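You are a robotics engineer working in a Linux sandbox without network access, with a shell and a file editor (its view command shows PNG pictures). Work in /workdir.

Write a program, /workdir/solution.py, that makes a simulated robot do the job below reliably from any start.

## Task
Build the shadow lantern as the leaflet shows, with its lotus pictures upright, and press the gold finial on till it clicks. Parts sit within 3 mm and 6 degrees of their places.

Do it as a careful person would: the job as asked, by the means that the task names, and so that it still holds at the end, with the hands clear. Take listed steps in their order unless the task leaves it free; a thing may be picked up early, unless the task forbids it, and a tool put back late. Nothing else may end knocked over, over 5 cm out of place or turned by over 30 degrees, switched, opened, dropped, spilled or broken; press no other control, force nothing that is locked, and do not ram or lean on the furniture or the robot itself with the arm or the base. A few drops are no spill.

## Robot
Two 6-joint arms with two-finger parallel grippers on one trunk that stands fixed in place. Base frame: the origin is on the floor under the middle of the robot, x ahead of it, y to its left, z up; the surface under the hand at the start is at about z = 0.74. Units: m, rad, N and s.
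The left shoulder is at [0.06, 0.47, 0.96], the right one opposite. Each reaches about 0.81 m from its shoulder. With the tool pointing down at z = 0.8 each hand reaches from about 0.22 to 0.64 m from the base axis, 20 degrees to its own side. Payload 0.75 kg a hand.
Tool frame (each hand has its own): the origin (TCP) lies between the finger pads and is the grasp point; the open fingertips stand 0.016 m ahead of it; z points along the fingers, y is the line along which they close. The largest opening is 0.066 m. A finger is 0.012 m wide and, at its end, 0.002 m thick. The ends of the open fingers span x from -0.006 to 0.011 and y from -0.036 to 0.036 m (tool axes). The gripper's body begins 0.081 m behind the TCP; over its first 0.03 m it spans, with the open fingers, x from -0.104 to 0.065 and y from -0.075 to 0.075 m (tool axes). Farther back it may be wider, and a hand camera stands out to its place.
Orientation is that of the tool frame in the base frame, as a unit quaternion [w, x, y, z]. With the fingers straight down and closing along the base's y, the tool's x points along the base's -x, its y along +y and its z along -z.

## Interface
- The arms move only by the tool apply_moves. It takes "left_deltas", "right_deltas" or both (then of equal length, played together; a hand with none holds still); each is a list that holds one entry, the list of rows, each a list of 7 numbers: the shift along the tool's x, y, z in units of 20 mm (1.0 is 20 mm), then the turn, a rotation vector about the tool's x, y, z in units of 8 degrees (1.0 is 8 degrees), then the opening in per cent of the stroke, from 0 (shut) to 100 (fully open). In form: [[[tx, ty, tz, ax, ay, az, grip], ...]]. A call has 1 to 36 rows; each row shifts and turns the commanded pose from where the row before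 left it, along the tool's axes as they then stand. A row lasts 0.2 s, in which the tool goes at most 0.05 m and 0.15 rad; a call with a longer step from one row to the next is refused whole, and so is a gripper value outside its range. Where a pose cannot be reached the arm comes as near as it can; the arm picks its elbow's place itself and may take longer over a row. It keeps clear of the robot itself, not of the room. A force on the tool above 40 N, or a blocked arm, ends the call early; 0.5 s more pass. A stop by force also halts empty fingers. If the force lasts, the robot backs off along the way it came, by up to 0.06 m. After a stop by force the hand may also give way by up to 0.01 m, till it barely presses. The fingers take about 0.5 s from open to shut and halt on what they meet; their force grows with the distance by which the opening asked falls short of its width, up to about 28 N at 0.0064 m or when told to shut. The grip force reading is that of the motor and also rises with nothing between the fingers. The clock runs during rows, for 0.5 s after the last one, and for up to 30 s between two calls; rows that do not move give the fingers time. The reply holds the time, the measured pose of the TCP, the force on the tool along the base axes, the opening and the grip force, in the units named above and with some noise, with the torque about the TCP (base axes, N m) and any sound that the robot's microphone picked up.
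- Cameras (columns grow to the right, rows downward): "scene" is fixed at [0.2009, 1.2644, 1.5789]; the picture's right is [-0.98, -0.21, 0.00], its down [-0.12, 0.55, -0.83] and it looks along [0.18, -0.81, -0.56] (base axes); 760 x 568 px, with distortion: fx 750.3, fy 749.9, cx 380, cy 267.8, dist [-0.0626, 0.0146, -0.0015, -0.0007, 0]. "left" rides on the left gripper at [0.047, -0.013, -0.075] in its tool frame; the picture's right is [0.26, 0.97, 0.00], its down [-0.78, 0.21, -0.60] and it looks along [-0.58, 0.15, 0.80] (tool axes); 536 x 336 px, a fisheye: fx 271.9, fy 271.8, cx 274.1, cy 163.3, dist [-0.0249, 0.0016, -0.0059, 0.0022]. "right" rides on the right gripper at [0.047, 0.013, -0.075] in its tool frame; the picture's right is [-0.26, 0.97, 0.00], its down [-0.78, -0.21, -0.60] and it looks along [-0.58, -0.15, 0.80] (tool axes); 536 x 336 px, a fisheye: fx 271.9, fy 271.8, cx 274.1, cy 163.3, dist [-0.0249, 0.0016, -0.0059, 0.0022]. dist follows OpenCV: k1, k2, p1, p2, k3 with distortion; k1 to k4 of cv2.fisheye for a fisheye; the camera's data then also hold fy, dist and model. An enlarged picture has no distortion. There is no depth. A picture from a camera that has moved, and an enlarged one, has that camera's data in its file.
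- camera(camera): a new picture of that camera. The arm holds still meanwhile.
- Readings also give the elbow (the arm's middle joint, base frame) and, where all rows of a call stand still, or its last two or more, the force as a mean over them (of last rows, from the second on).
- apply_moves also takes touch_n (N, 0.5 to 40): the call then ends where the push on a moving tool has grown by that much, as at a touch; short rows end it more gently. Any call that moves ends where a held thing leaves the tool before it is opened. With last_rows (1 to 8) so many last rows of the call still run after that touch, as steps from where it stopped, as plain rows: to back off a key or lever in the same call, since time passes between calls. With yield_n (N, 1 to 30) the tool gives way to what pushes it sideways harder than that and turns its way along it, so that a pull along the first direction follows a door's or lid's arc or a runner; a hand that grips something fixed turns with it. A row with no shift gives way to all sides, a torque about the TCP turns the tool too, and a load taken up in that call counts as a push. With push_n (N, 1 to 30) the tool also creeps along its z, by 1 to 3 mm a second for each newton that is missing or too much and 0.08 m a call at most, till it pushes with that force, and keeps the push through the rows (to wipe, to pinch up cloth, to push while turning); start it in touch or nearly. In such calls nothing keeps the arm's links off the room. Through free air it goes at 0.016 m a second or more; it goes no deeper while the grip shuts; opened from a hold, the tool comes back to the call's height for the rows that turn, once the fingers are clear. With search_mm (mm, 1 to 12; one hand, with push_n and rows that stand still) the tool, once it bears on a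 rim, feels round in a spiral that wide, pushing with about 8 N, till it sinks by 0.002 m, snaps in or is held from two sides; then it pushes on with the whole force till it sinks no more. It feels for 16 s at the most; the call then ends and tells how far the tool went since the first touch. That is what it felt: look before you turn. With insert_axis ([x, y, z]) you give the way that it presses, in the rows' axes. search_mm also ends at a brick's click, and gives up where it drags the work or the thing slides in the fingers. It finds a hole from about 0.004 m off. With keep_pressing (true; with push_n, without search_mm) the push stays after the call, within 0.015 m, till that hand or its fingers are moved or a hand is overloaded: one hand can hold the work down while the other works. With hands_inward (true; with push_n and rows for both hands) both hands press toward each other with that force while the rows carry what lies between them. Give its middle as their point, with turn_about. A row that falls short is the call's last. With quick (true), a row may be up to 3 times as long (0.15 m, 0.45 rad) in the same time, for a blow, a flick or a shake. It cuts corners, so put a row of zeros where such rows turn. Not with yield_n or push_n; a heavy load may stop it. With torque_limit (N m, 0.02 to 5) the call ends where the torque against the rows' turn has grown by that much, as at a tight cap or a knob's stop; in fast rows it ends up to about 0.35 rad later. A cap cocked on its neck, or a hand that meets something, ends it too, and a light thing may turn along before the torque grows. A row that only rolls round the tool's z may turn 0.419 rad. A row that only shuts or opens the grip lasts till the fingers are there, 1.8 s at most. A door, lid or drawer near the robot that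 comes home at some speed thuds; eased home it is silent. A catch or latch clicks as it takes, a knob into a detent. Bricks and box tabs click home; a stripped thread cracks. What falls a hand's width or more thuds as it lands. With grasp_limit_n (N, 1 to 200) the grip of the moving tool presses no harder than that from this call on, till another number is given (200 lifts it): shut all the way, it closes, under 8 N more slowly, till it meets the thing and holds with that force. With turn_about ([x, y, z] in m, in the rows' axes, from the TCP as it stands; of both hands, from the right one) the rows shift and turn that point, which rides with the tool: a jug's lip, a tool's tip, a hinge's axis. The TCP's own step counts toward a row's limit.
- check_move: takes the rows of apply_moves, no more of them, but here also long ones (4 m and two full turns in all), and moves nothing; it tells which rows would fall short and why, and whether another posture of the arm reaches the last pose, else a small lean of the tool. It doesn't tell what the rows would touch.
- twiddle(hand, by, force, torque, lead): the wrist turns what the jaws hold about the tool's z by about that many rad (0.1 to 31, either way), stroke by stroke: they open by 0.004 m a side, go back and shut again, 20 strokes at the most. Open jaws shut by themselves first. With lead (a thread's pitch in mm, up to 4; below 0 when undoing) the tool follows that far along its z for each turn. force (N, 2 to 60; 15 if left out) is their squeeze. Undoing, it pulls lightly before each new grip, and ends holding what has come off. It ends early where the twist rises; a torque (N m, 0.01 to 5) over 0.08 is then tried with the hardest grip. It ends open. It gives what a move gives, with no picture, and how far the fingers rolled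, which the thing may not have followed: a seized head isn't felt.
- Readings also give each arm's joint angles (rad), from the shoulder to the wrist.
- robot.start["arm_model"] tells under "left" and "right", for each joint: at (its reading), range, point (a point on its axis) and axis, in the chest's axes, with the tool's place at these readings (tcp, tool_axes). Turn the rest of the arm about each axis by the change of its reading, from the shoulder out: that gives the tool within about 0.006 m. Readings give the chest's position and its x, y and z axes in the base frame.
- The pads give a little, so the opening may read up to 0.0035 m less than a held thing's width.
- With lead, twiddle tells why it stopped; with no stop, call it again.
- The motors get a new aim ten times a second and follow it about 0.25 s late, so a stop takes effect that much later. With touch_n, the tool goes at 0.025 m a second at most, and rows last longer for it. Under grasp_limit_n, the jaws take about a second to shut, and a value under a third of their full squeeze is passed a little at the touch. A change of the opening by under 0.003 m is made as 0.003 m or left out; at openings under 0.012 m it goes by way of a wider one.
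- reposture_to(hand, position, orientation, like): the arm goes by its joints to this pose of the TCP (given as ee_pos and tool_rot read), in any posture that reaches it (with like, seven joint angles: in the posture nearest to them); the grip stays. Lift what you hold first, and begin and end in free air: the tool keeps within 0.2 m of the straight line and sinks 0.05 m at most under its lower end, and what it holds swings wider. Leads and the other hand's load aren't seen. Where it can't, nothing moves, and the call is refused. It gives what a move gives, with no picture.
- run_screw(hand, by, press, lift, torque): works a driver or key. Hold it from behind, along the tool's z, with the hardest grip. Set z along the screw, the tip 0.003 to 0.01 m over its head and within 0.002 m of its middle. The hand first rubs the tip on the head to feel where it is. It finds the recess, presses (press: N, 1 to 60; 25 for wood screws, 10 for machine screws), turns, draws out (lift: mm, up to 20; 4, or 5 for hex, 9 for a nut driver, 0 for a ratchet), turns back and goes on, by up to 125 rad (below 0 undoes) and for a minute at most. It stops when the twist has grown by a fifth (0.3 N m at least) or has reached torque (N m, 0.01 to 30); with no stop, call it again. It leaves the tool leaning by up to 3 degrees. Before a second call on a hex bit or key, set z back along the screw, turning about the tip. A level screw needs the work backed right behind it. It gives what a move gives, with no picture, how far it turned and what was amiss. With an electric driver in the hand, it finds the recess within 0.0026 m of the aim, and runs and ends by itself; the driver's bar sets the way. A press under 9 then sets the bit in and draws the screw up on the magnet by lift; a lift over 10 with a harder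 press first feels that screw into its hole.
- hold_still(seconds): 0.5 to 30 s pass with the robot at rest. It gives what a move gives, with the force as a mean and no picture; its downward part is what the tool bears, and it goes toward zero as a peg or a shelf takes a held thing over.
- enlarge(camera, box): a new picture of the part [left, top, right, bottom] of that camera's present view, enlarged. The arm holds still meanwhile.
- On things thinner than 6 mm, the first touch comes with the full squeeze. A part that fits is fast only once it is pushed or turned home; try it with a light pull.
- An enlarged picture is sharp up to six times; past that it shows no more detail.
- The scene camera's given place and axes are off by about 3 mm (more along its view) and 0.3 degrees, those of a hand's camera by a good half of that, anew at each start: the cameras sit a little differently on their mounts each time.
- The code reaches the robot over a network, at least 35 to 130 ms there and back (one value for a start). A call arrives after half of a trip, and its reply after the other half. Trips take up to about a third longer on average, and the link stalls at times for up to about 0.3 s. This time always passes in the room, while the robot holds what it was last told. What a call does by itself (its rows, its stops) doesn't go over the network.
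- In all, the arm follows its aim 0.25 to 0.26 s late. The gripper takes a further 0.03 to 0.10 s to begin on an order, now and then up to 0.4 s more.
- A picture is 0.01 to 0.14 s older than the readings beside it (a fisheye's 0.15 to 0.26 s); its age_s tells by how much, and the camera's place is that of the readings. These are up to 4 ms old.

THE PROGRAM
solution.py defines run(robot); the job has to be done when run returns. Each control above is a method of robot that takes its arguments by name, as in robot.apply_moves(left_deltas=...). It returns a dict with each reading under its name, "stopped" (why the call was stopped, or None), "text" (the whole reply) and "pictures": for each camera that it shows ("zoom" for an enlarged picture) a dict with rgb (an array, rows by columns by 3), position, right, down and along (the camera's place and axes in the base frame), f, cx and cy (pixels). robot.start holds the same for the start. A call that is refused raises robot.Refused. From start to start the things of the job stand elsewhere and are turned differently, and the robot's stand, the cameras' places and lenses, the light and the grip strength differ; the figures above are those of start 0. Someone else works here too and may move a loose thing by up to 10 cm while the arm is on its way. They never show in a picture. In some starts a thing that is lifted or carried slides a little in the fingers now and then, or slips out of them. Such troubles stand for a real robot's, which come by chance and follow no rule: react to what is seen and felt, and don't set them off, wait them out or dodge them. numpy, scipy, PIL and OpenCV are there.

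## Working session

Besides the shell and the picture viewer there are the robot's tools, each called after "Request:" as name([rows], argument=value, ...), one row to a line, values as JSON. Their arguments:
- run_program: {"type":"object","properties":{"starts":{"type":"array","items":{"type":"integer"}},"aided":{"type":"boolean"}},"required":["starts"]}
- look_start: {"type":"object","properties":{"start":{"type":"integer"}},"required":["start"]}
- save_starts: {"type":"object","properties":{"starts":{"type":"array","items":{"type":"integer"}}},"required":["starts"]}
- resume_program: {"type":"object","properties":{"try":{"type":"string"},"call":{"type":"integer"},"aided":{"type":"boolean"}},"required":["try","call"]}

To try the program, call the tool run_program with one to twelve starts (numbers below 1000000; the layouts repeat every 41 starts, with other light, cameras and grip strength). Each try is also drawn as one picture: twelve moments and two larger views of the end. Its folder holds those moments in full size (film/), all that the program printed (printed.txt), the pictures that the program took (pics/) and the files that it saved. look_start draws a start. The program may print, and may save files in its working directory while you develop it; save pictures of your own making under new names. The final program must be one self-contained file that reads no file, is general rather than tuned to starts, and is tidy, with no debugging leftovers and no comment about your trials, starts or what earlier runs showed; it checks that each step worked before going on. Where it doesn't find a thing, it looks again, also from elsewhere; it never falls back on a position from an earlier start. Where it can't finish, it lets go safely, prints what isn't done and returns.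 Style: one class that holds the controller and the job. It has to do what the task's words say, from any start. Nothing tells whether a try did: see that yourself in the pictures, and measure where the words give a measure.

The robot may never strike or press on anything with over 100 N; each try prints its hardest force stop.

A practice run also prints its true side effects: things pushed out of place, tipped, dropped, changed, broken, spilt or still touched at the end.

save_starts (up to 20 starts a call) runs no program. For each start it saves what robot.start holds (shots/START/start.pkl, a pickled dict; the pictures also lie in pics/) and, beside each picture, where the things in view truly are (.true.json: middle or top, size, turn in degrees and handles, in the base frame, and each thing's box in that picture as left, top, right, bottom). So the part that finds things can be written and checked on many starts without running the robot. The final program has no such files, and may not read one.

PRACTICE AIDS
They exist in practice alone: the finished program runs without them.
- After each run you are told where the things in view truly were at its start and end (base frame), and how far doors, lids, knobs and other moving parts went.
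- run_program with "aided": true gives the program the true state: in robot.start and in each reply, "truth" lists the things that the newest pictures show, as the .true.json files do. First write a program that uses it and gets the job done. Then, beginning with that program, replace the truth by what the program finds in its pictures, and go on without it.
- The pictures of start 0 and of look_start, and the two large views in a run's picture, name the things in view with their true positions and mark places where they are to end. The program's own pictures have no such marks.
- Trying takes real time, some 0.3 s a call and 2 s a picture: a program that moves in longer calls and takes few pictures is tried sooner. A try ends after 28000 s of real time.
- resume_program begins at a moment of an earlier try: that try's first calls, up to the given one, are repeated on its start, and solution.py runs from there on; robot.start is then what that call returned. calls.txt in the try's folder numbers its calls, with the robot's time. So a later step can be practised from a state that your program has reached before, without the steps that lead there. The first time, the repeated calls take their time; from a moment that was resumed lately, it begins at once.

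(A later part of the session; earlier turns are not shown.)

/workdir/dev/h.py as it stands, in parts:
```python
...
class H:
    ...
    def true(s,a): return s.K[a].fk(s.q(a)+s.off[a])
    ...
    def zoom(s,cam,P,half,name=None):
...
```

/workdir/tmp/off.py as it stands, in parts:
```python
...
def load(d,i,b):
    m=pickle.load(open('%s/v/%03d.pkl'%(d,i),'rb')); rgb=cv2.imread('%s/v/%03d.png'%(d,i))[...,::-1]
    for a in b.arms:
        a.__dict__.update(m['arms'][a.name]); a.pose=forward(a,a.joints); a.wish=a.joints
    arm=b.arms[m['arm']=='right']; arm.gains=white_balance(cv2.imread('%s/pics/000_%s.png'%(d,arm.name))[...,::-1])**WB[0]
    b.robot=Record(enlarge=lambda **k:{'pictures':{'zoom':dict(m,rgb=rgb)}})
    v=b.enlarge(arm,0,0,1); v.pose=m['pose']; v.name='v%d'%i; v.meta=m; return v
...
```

View /workdir/tmp/m.png

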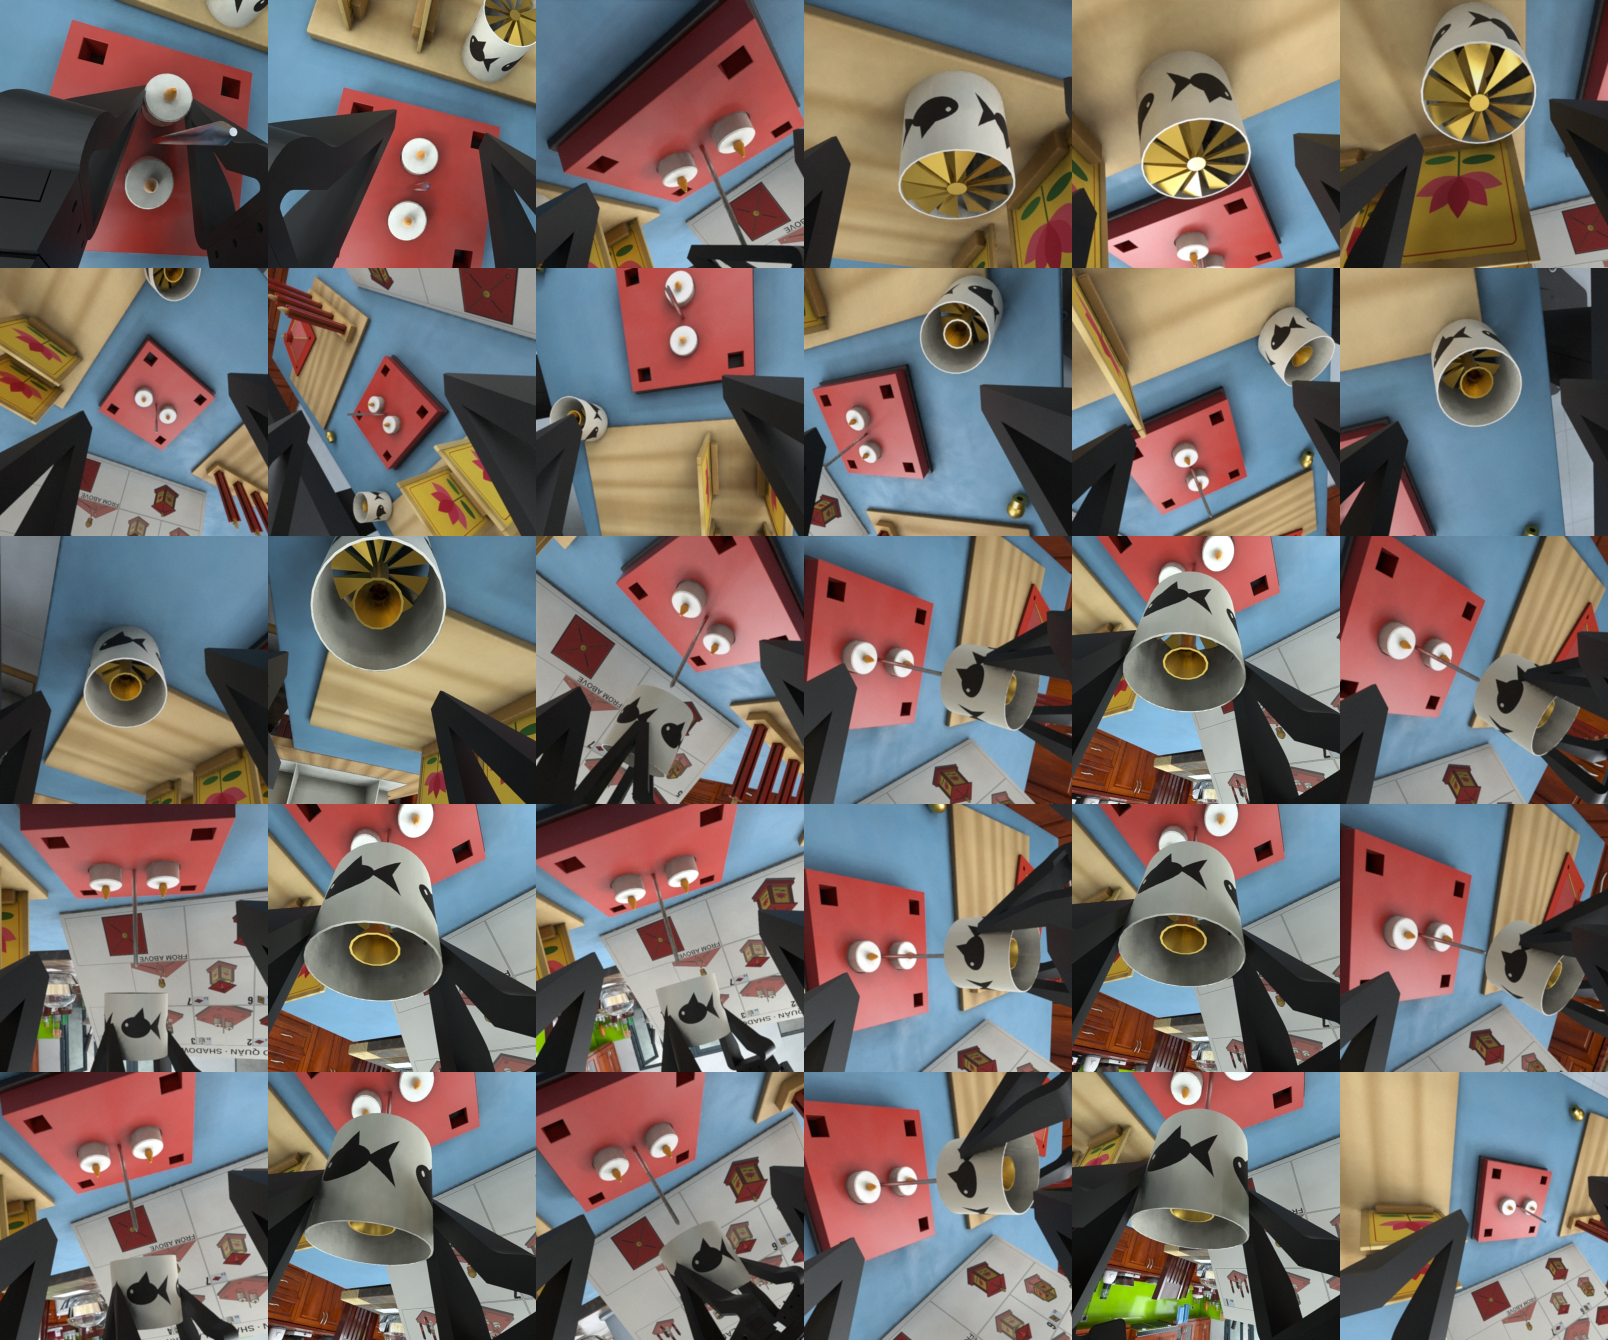

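```bash
cd /workdir && cat runs/052_start838/pics/$(ls runs/052_start838/pics | grep zoom.json | head -1); echo; python3 - <<'E'
import glob,json,numpy as np
R=[]
for f in glob.glob('runs/052_start838/pics/*zoom.json'):
    d=json.load(open(f)); R.append((d['position'][1],int(f.split('/')[-1].split('_')[0]),np.round(d['position'],3).tolist(),np.round(d['along'],2).tolist()))
for r in sorted(R)[:8]: print(r[1:])
import collections
S={}
for f in glob.glob('shots/*/**/*.true.json',recursive=True):
    d=json.load(open(f)); d=d if isinstance(d,list) else d.get('things',d)
    s=S.setdefault(int(f.split('/')[1])%41,{})
    for t in d: s[t['name']]=t
names=collections.Counter(n for s in S.values() for n in s); print(names)
print([s['cake box leaflet'] for s in S.values() if 'cake box leaflet' in s][:1])
for k,s in sorted(S.items()):
    if 'cake box leaflet' in s: print(k,s['cake box leaflet']['centre'],s['lantern base']['centre'][:2],s.get('lantern panel board',{}).get('centre'))
E
sed -n 203,330p src/a_geometry.py
```

```text
{"position": [0.2343, 0.0627, 1.0683], "right": [0.6208, 0.6572, 0.4275], "down": [0.4867, -0.7506, 0.4471], "along": [0.6147, -0.0695, -0.7857], "f": 472.4, "cx": 323.2, "cy": 355.8, "age_s": 0.248}
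(32, [0.279, -0.694, 1.129], [0.55, -0.12, -0.83])
(743, [0.212, -0.459, 1.204], [0.78, -0.2, -0.59])
(84, [0.287, -0.407, 1.234], [-0.03, 0.06, -1.0])
(85, [0.287, -0.407, 1.234], [-0.03, 0.06, -1.0])
(543, [0.612, -0.368, 0.937], [-0.7, 0.46, -0.56])
(482, [0.336, -0.349, 0.966], [0.73, 0.46, -0.5])
(271, [0.391, -0.337, 0.922], [-0.51, 0.4, -0.76])
(196, [0.433, -0.321, 1.07], [0.01, 0.56, -0.83])
Counter({'lantern base': 41, 'lantern post': 41, 'lantern roof': 41, 'lotus panel': 41, 'battery tea light': 41, 'shadow drum': 41, 'lantern finial': 41, 'lantern panel board': 40, 'lantern post board': 38, 'shadow lantern leaflet': 9, 'cake box leaflet': 5, 'red cake box left front ear': 1, 'red cake box left back ear': 1, 'red cake box left side': 1})
[{'name': 'cake box leaflet', 'centre': [0.38, -0.801, 0.873], 'size': [0.42, 0.193, 0.265], 'yaw': 0.0, 'tilt': 0, 'foot_top_z': [0.74, 1.005]}]
7 [0.38, -0.851, 0.873] [0.462, 0.0] [0.449, -0.286, 0.753]
10 [0.33, -0.651, 0.873] [0.461, 0.169] [0.4, -0.09, 0.753]
28 [0.38, -0.801, 0.873] [0.475, 0.042] [0.45, -0.24, 0.753]
35 [0.38, -0.801, 0.873] [0.498, 0.039] [0.441, -0.235, 0.753]
39 [0.33, -0.751, 0.873] [0.438, 0.098] None


@lru_cache(maxsize=None)
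def fingers(narrow, wide):
    """The room that the fingers take at all openings from narrow to wide (whole millimetres)."""
    sections = [(16, 0, 11, 0, 2), (0, -9, 15, 0, 10), (-42, -32, 32, 4, 28), (-70, -26, 26, 6, 28)]
    return model(*[solid([(x, side * y, z) for z, back, front, inner, outer in pair for x in (back, front)
                          for y in (narrow / 2 + inner, wide / 2 + outer)], spacing=5)
                   for side in (-1, 1) for pair in zip(sections, sections[1:])])


@lru_cache(maxsize=None)
def gripper(narrow, wide):
    return model(*fingers(narrow, wide).solids, *PALM)


# Distances and lines of sight.

def outside(item, points):
    return np.maximum(item.low - points, points - item.high).max(-1)


def distance(item, points, reach):
    """For each row of points, how near it comes to a solid (negative inside), counted up to reach."""
    gaps = np.minimum(outside(item, points), reach)
    near = gaps < reach
    gaps[near] = np.maximum(gaps[near], (points[near] @ item.planes[:, :3].T + item.planes[:, 3]).max(1))
    return np.minimum(gaps.min(1), reach)


def clearance(shape, poses, bodies, reach=0.03):
    """For each pose of a shape, its distance from the nearest of the bodies, counted up to reach."""
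    gaps = np.full(len(poses), reach)
    for other in bodies:
        local = inverse(world(other)) @ poses
        close = np.flatnonzero(outside(other.shape, apply(local, shape.centre)[:, 0]) < shape.radius + reach)
        for own in shape.solids if len(close) else ():
            corners = apply(local[close], own.corners)
            low, high = corners.min(1), corners.max(1)
            for item in other.shape.solids:
                near = close[(np.maximum(item.low - high, low - item.high).max(1) < gaps[close]) & (gaps[close] > 0)]
                if len(near):
                    there = distance(item, apply(local[near], own.points), reach)
                    back = distance(own, apply(inverse(local[near]), item.points), reach)
                    gaps[near] = np.minimum(gaps[near], np.minimum(there, back))
    return gaps


def hidden(eye, points, bodies):
    """Which of the points the bodies hide from the eye."""
    covered = np.zeros(len(points), bool)
    for other in bodies:
        local = inverse(world(other))
        start = apply(local, eye)[0]
        rays = apply(local, points) - start
        squares = (rays * rays).sum(1)

        def passing(item):
            along = np.clip(rays @ (item.centre - start) / squares, 0, 1)
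            return np.flatnonzero(~covered & (length(start + rays * along[:, None] - item.centre) < item.radius))

        for item in other.shape.solids if len(passing(other.shape)) else ():
            near = passing(item)
            slopes = rays[near] @ item.planes[:, :3].T
            steps = -(item.planes @ np.append(start, 1) + 1e-4) / np.where(np.abs(slopes) < 1e-12, 1e-12, slopes)
            covered[near] = (np.where(slopes < 0, steps, 0).max(1, initial=0)
                             < np.where(slopes >= 0, steps, 1).min(1, initial=1))
    return covered


# Kinematics. Joint angles are signed so that both arms share them; the wrist is always bent the same way.

UPPER, CRANK, HAND = 0.3, 0.06, 0.2
CRANK_ANGLE = np.arctan2(CRANK, UPPER)
LOWEST = np.array([-2.2, -1.5, 0.5, -2.95, 0.3, -2.95])
HIGHEST = np.array([2.2, 1.14, 2.6, 2.95, 2.0, 2.95])
HOME = np.array([0, -0.6, 1.85, 0, 1.6, 0])
FRICTION = np.array([6, 11, 8, 3, 3, 6]) * 1e-3
STIFFNESS = np.array([43, 265, 227, 78, 37, 10.4])


def links(arm, joints):
    """The poses of the upper arm, the forearm and the tool."""
    q = np.moveaxis(joints, -1, 0)
    upper = arm.footing @ turn(Z, q[0]) @ turn(Y, q[1])
    fore = upper @ shift(CRANK, 0, UPPER) @ turn(Y, q[2]) @ turn(Z, q[3])
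    return upper, fore, fore @ shift(z=UPPER) @ turn(Y, q[4]) @ turn(Z, q[5]) @ shift(z=HAND)


def forward(arm, joints):
    return links(arm, joints)[2]


def solve(arm, tool):
    """The joint angles for a pose of the tool; out of reach, those of the stretched arm."""
    tool = inverse(arm.footing) @ tool
    x, y, z = np.moveaxis(tool[..., :3, 3] - HAND * tool[..., :3, Z], -1, 0)
    upper = np.hypot(CRANK, UPPER)
    bend = np.arccos(np.clip((x * x + y * y + z * z - upper ** 2 - UPPER ** 2) / (2 * upper * UPPER), -1, 1))
    waist = np.arctan2(y, x)
    lean = np.arctan2(np.hypot(x, y), z) - np.arctan2(UPPER * np.sin(bend), upper + UPPER * np.cos(bend))
    rest = turn(Y, -lean - bend) @ turn(Z, -waist) @ tool
    return np.stack([waist, lean - CRANK_ANGLE, bend + CRANK_ANGLE, np.arctan2(rest[..., Y, Z], rest[..., X, Z]),
                     np.arccos(np.clip(rest[..., Z, Z], -1, 1)), np.arctan2(rest[..., Z, Y], -rest[..., Z, X])], -1)


def strain(joints):
    """How awkward a posture is: infinite beyond the working range, growing towards its ends."""
    room = np.minimum(joints - LOWEST, HIGHEST - joints)
    cost = ramp(room, 0.35, 0) ** 2 @ [1, 1, 2, 1, 2, 1] + 0.15 * np.abs(joints[..., [3, 5]]).sum(-1)
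    return np.where(room.min(-1) > 0, cost, np.inf)


def sag(joints):
    """How far the arm's weight turns each joint beyond its aim."""
    angles = joints[1] + CRANK_ANGLE, joints[1] + joints[2], joints[3], joints[4]
    (upper, slope, roll, wrist), (_, level, straight, ahead) = np.sin(angles), np.cos(angles)
    elbow = 9 * slope + 2.6 * (slope * ahead + level * straight * wrist)
    return 1e-3 * np.array([0, 21 * upper + 0.9 * elbow, elbow, -9 * slope * roll * wrist,
                            4.4 * (level * wrist + slope * straight * ahead), 0])


def yielding(arm, joints, point, forces):
    """For each force, the change of the joints' aims by which a point of the tool pushes with it."""
    places = apply(forward(arm, joints + 1e-4 * np.eye(7, 6, -1)), point)[:, 0]
    return forces @ (places[1:] - places[0]).T / 1e-4 / STIFFNESS
```

View /workdir/runs/052_start838/film.png

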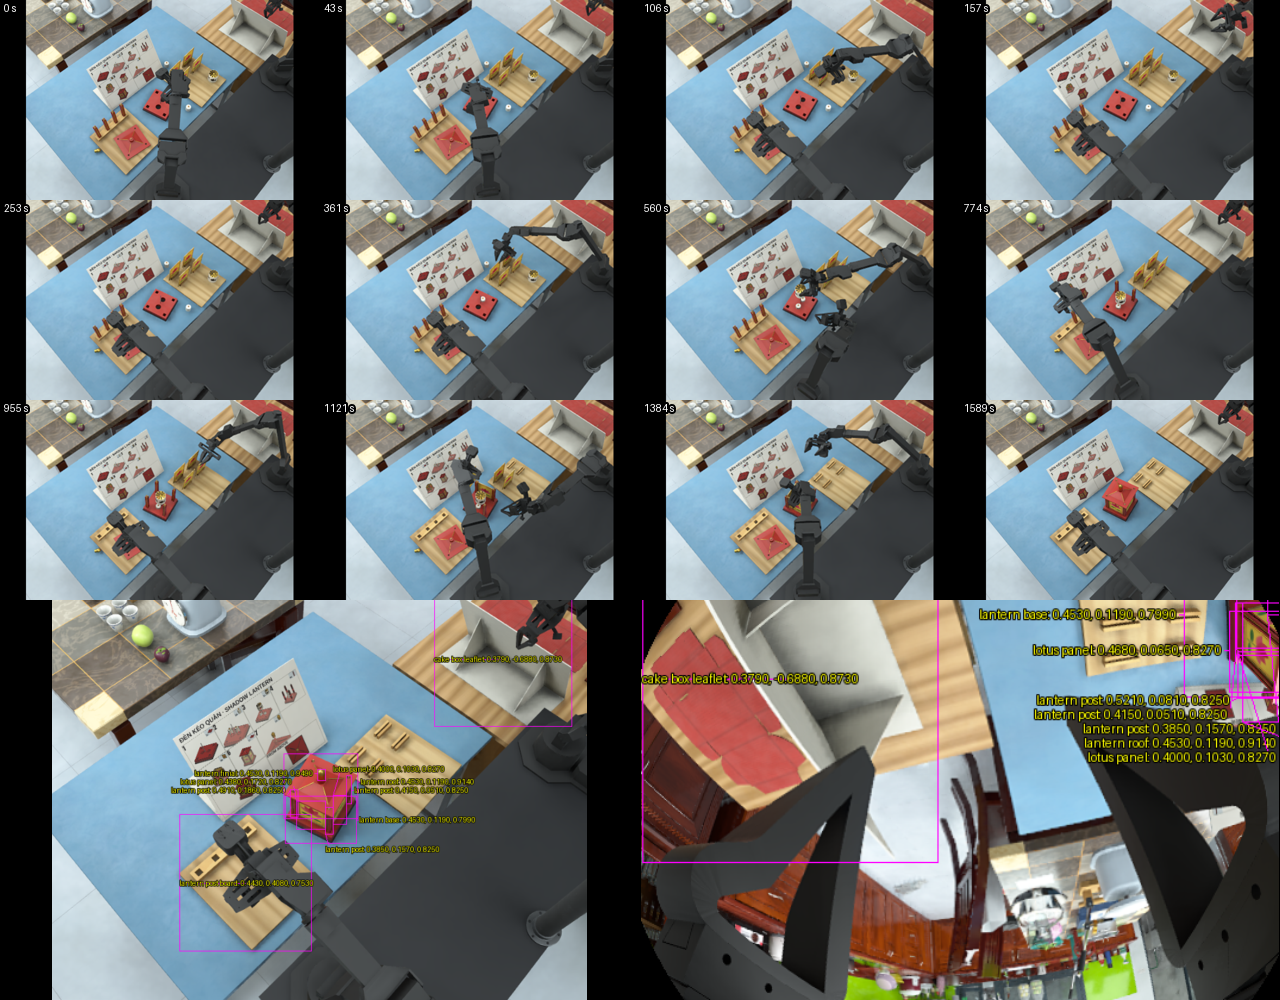

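```bash
cd /workdir; ls; ls src tmp dev runs | head -150; cat mk.sh; wc -l src/*.py solution.py; cmp dev/lantern.py solution.py && echo same
```

```text
__pycache__
dev
mk.sh
pics
runs
shots
solution.py
src
start0
tmp
dev:
__pycache__
dims.py
drift.py
exp_drift.py
h.py
hooks.py
kin.py
lantern.py
probe.py
vis.py
x1.py

runs:
003_start1
004_start1
005_start0
006_start0
007_start0
008_start13
009_start0
010_start25
011_start25
012_start17
012_start25
012_start4
013_start4
014_start25
015_start25
016_start25
017_start25
018_start25
019_start25
020_start0
021_start10
021_start14
021_start17
021_start19
021_start26
021_start29
021_start3
021_start7
022_start0
022_start1
022_start14
022_start15
022_start19
022_start2
022_start25
022_start8
023_start0
023_start2
023_start4
024_start0
025_start0
026_start0
027_start0
028_start0
029_start0
030_start0
031_start0
031_start2
031_start3
031_start4
031_start5
031_start6
032_start11
032_start2
032_start3
032_start4
032_start5
032_start6
032_start9
033_start1
033_start12
033_start13
033_start14
033_start15
033_start18
033_start19
033_start3
033_start6
033_start7
034_start1
034_start14
035_start1
036_start14
037_start10
037_start13
037_start14
037_start16
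037_start17
037_start19
037_start20
037_start21
037_start23
037_start7
038_start10
039_start10
040_start10
040_start134
040_start14
040_start188
040_start2
040_start20
040_start22
040_start230
040_start26
040_start29
040_start8
040_start91
041_start30
041_start31
041_start32
041_start33
041_start34
041_start35
041_start36
041_start37
041_start38
041_start39
041_start40
042_start410
042_start413
042_start414
042_start415
042_start416
042_start421
042_start425
042_start429
042_start434
042_start435
042_start438
043_start410
043_start414
049_start15
049_start414
049_start511
049_start535
049_start539
049_start542
049_start547
049_start554
049_start560
049_start563
049_start597
049_start601
050_start252
050_start253
050_start254
#!/bin/sh
cd /workdir; cat src/*.py > dev/lantern.py; python3 -c "import sys,time; sys.path.insert(0,'dev'); t=time.time(); import lantern; print('ok',round(time.time()-t,2),len(open('dev/lantern.py').readlines()))"
   348 src/a_geometry.py
   201 src/b_vision.py
   218 src/c_kinds.py
   340 src/d_motion.py
   190 src/e_survey.py
   157 src/f_plan.py
   350 src/g_job.py
  1804 solution.py
  3608 total
same
```

```bash
cd /workdir; mkdir -p backup/052 && cp -r src backup/052/ && cp solution.py backup/052/solution.py; cat src/c_kinds.py
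```

```text
# Helpers for looking.

LOOSE_THINGS = [body("loose things", model(solid(block(2000, 3000, 600, LAYER / MM, 500), spacing=3000)))]
UNSURVEYED = [body("unsurveyed table", model(solid(block(900, 2000, 600, 925, 620), spacing=3000))),
              body("unsurveyed back", model(solid(block(500, 2000, 600, 1020, 830), spacing=3000)))]


def spread(level, height, tilt, yaw):
    """How far a pose may be off: along x and y and along z in millimetres, in tilt and in yaw in degrees."""
    return np.array([level * MM, level * MM, height * MM, tilt * DEGREE, tilt * DEGREE, yaw * DEGREE])


def yawed(pose, first, last, step):
    """A pose turned about the vertical through its origin by a range of angles in degrees."""
    return [nudged(pose, [0, 0, 0, 0, 0, angle * DEGREE]) for angle in np.arange(first, last + step / 2, step)]


def leaning(pose):
    """A pose, and others that lean a little to each side."""
    return [nudged(pose, [0, 0, 0, x * DEGREE, y * DEGREE, 0]) for x, y in ((0, 0), (2, 0), (-2, 0), (0, 2), (0, -2))]


def around(centre, radius):
    """Points that mark out a level square."""
    return centre + radius * np.array([[0, 0, 0], [1, 0, 0], [-1, 0, 0], [0, 1, 0], [0, -1, 0]])


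def middle(thing):
    return apply(world(thing), thing.shape.centre)[0]


def outline(thing, margin=0.0):
    """The corners of a box round a thing."""
    ends = zip(thing.shape.low - margin, thing.shape.high + margin)
    return apply(world(thing), np.array(list(product(*ends))))


def make_arm(name, start):
    picture = start["pictures"][name]
    camera = shift(*picture["position"])
    camera[:3, :3] = Rotation.from_matrix(np.column_stack([picture[k] for k in ("right", "down", "along")])).as_matrix()
    mount = inverse(make_pose(start[name + "_ee_pos"], start[name + "_tool_rot"])) @ camera
    given = Record(footing=shift(0.06, 0.47 if name == "left" else -0.47, 0.96), mount=mount)
    return Record(name=name, given=given, footing=given.footing, mount=mount, offsets=np.zeros(6), parent=None,
                  shoulder=given.footing[:3, 3], lens=picture, gains=white_balance(picture["rgb"]), load=None,
                  grip=100, rising=np.ones(6, int), lag=np.zeros((2, 6)), reserved=[])


def corrected(arm, errors):
    """An arm's geometry with the errors of its joints' zeros, its camera's mount and its footing."""
    return Record(offsets=errors[:6], mount=nudged(arm.given.mount, errors[6:12]),
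                  footing=nudged(arm.given.footing, errors[12:]))


def make_pose(position, quaternion):
    pose = shift(*position)
    pose[:3, :3] = Rotation.from_quat(np.roll(quaternion, -1)).as_matrix()
    return pose


def row_to(arm, tool):
    """The row that takes the arm's command to a pose. It is given in whole steps of 0.1 mm and 0.04 degrees, which
    the robot adds up without loss, so that the command stays known."""
    units = np.repeat([0.02, 8 * DEGREE], 3)
    row = np.round(200 * difference(inverse(arm.command) @ tool, np.eye(4)) / units) / 200
    arm.command = arm.command @ nudged(np.eye(4), row * units)
    return [*row.tolist(), arm.grip]


def leeway(arm, hand, postures):
    """How much nearer to its platform the robot would let a hand go; it doesn't know of its joints' errors."""
    return clearance(hand, forward(arm.given, postures - arm.offsets), [PLATFORM]) - 5 * MM


def lens_pixels(arm, cameras, points):
    """Where points lie in the hand camera's own fisheye picture."""
    local = apply(inverse(cameras), points)
    radii = length(local[..., :2])[..., None] + 1e-9
    angles = local[..., :2] / radii * np.arctan2(radii, local[..., 2:])
    return arm.lens["f"] * angles + [arm.lens["cx"], arm.lens["cy"]]


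def cut_off(arm, cameras, points):
    """Which points lie outside the hand camera's picture or behind its own fingers."""
    pixels, width = lens_pixels(arm, cameras, points), round(arm.width / MM)
    local = apply(arm.mount @ inverse(cameras), points).reshape(-1, 3)
    behind = hidden(arm.mount[:3, 3], local, [body("fingers", fingers(width, width))]).reshape(len(cameras), -1)
    return behind | (np.abs(pixels - [arm.lens["cx"], arm.lens["cy"]]).max(-1) > 0.95 * arm.lens["cy"])


def in_band(arm, cameras, points):
    """Which points lie in the band of the hand camera's view that the fingers leave free."""
    across, down = np.moveaxis(lens_pixels(arm, cameras, points), -1, 0)
    return (np.abs(across - arm.lens["cx"]) < 0.66 * arm.lens["f"]) & (down > 0) & (down < arm.lens["cy"])


def directions(eyes, points):
    rays = eyes[..., None, :] - points
    return rays / length(rays)[..., None]


def novelty(arm, centre, earlier, cameras, postures):
    """A merit for cameras that look at a point from other sides and postures than earlier ones."""
    if not earlier:
        return 0
    before = (forward(arm, np.array(earlier)) @ arm.mount)[:, :3, 3]
    sides = length(directions(cameras[:, :3, 3], centre) - directions(before, centre)[:, 0])
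    return (2 * sides + 0.6 * np.minimum(length(postures[:, None] - np.array(earlier)), 2.5)).min(1)


def showing(views, thing, scene, count=5):
    """The views that show a thing best."""
    points = apply(world(thing), (thing.shape.corners[::3] + thing.shape.centre) / 2)
    ratings = []
    for view in views:
        pixels, depths = project(view, points)
        seen = in_picture(view, pixels)
        seen[seen] = ~hidden(view.pose[:3, 3], points[seen], [x for x in scene if x is not thing] + view.blockers)
        ratings.append(seen.mean() * view.focal / length(points.mean(0) - view.pose[:3, 3]))
    return [views[k] for k in np.argsort(ratings)[::-1][:count] if ratings[k] > 0]


def resting(shape, rotation, x, y, floor):
    """The pose in which a shape, so turned, has its middle over a point and just touches the floor."""
    pose = shift(*(np.array([x, y, 0]) - apply(rotation, shape.centre)[0])) @ rotation
    corners = apply(pose, shape.corners)
    return shift(z=(floor(corners) - corners[:, Z]).max()) @ pose


def stances(tilts, period=360, step=30):
    """Rotations by which a part may lie: tilts of its axis and turns about the vertical, in degrees."""
    return [turn(Z, yaw * DEGREE) @ turn(X, tilt * DEGREE)
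            for tilt in tilts for yaw in (range(0, period, step) if tilt % 180 or period < 360 else [0])]


# The kinds of parts and the ways to hold them.

def turns(count):
    return turn(Z, np.arange(count) * 2 * np.pi / count)


def grasps(depth, *holds, swivels=(0,), roll=0):
    """Poses of the tool in a part's frame. A hold gives x and z of the point between the pads, which lies depth
    ahead of the TCP, and the first and last tilt of the tool; all in millimetres and degrees."""
    return np.array([turn(Z, swivel * DEGREE) @ shift(x * MM, 0, z * MM) @ turn(Y, np.pi + tilt * DEGREE)
                     @ turn(Z, (roll + flip) * DEGREE) @ shift(-3 * MM, 0, -depth * MM)
                     for x, z, first, last in holds for tilt in range(first, last + 1, 15)
                     for swivel in swivels for flip in (0, 180)])


def refined(holds):
    """Some holds on a round part together with others that lie between them or are shallower."""
    return np.vstack([turn(Z, swivel * DEGREE) @ holds @ turn(Y, tilt * DEGREE) @ shift(z=-depth * MM)
                      for swivel, tilt, depth in product((0, 7.5), (0, 7.5), (0, 2.5))])


def span(kind, hold):
    """How thick a part is between the fingers, in whole millimetres."""
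    return round(kind.shape.high[Z] / MM) if abs(hold[Z, Y]) > 0.9 else kind.thickness


def opening(thickness, slack):
    """The width, in whole millimetres, that leaves some slack on either side of a part."""
    return min(thickness + 2 * slack, OPEN)


def clear_of(tools, height):
    """How far the tool has to rise from each pose for its fingers to be above a height."""
    return height - apply(tools, fingers(0, 0).corners)[..., Z].min(-1)


def above(tool, height):
    """The pose at a height above the tool's, on a way that stays in the plane between its fingers."""
    across = tool[:3, Y]
    return shift(*height * (np.eye(3)[Z] - across[Z] * across) / (1 - across[Z] ** 2)) @ tool


def headroom(tools, shape, pose, mouth=0.0):
    """How far above each pose of the tool it is free to travel, both with and without the part at its pose."""
    heights = apply(pose, shape.corners)[:, Z]
    return np.maximum(clear_of(tools, max(heights.max(), LAYER)), max(LAYER - heights.min(), mouth)) + 0.022


def make_seat(name, parent, x, y, z, yaw, mouth):
    """The place of a part on its parent; mouth is how far above it the two first meet."""
    return Record(name=name, kind=KINDS[name], shape=KINDS[name].shape, parent=parent, mouth=mouth * MM, part=None,
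                  ready=True, pose=shift(x * MM, y * MM, z * MM) @ turn(Z, yaw * DEGREE))


def make_kind(shape, thickness, symmetry, holds, cues, rests, makeshifts=(), drops=(0,), squeeze=200, slender=False):
    """A kind of part. It looks the same after each of so many turns (symmetry). Makeshifts are holds for tight spots,
    a cue is the colour, height and size of a patch that gives it away, rests are the ways it may lie, drops the
    heights above its seat at which it may be let go, and squeeze is the hardest grip that it bears."""
    return Record(shape=shape, thickness=thickness, turns=turns(symmetry), grasps=holds, cues=cues, stances=rests,
                  makeshifts=makeshifts, drops=drops, squeeze=squeeze, slender=slender)


LIGHT_GRASPS = grasps(10, (0, 25, 0, 135))
FINIAL_GRASPS = grasps(10, (0, 19.5, 0, 135))
KINDS = {
    "tea light": make_kind(LIGHT, 30, 24, LIGHT_GRASPS, [(WHITE, 0.025, 0.022)], stances((0, 70, 90)),
                           makeshifts=[refined(LIGHT_GRASPS)], drops=(3, 7, 11)),
    "drum": make_kind(DRUM, 58, 24, grasps(4, (0, 42, 0, 75)), [(GOLD, 0.06, 0.045), (WHITE, 0.04, 0.045)],
                      stances((0, 10, 17, 90)), squeeze=6),
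    "post": make_kind(POST, 16, 4, grasps(3, (0, 128, 0, 75), (0, 108, 30, 90), (0, 70, 60, 90)),
                      [(RED, 0.015, 0.014)], stances([90], step=8), slender=True),
    "panel": make_kind(PANEL, 4, 2, grasps(4, *[(x, 114, 0, 60) for x in (-25, 0, 25)], (44, 112, 30, 90),
                                           (47, 70, 60, 90)),
                       [(GOLD, 0.008, 0.08)], stances([90], step=8), drops=(0, 12, 24), slender=True),
    "roof": make_kind(ROOF, 23, 4, grasps(9, (0, 39, 0, 45), swivels=range(0, 90, 15)), [(RED, 0.025, 0.12)],
                      stances([0], 90, 6)),
    "finial": make_kind(FINIAL, 22, 24, FINIAL_GRASPS, [(GOLD, 0.015, 0.016)], stances((0, 90, 110)),
                        makeshifts=[refined(FINIAL_GRASPS), refined(grasps(10, (0, 17, 90, 90), roll=90))]),
}
MEETINGS = (shift(*np.array(list(product((0.3, 0.38, 0.46), np.arange(-0.2, 0.3, 0.1), (0.86, 0.94)))).T)[:, None]
            @ turns(24)).reshape(-1, 4, 4)
```

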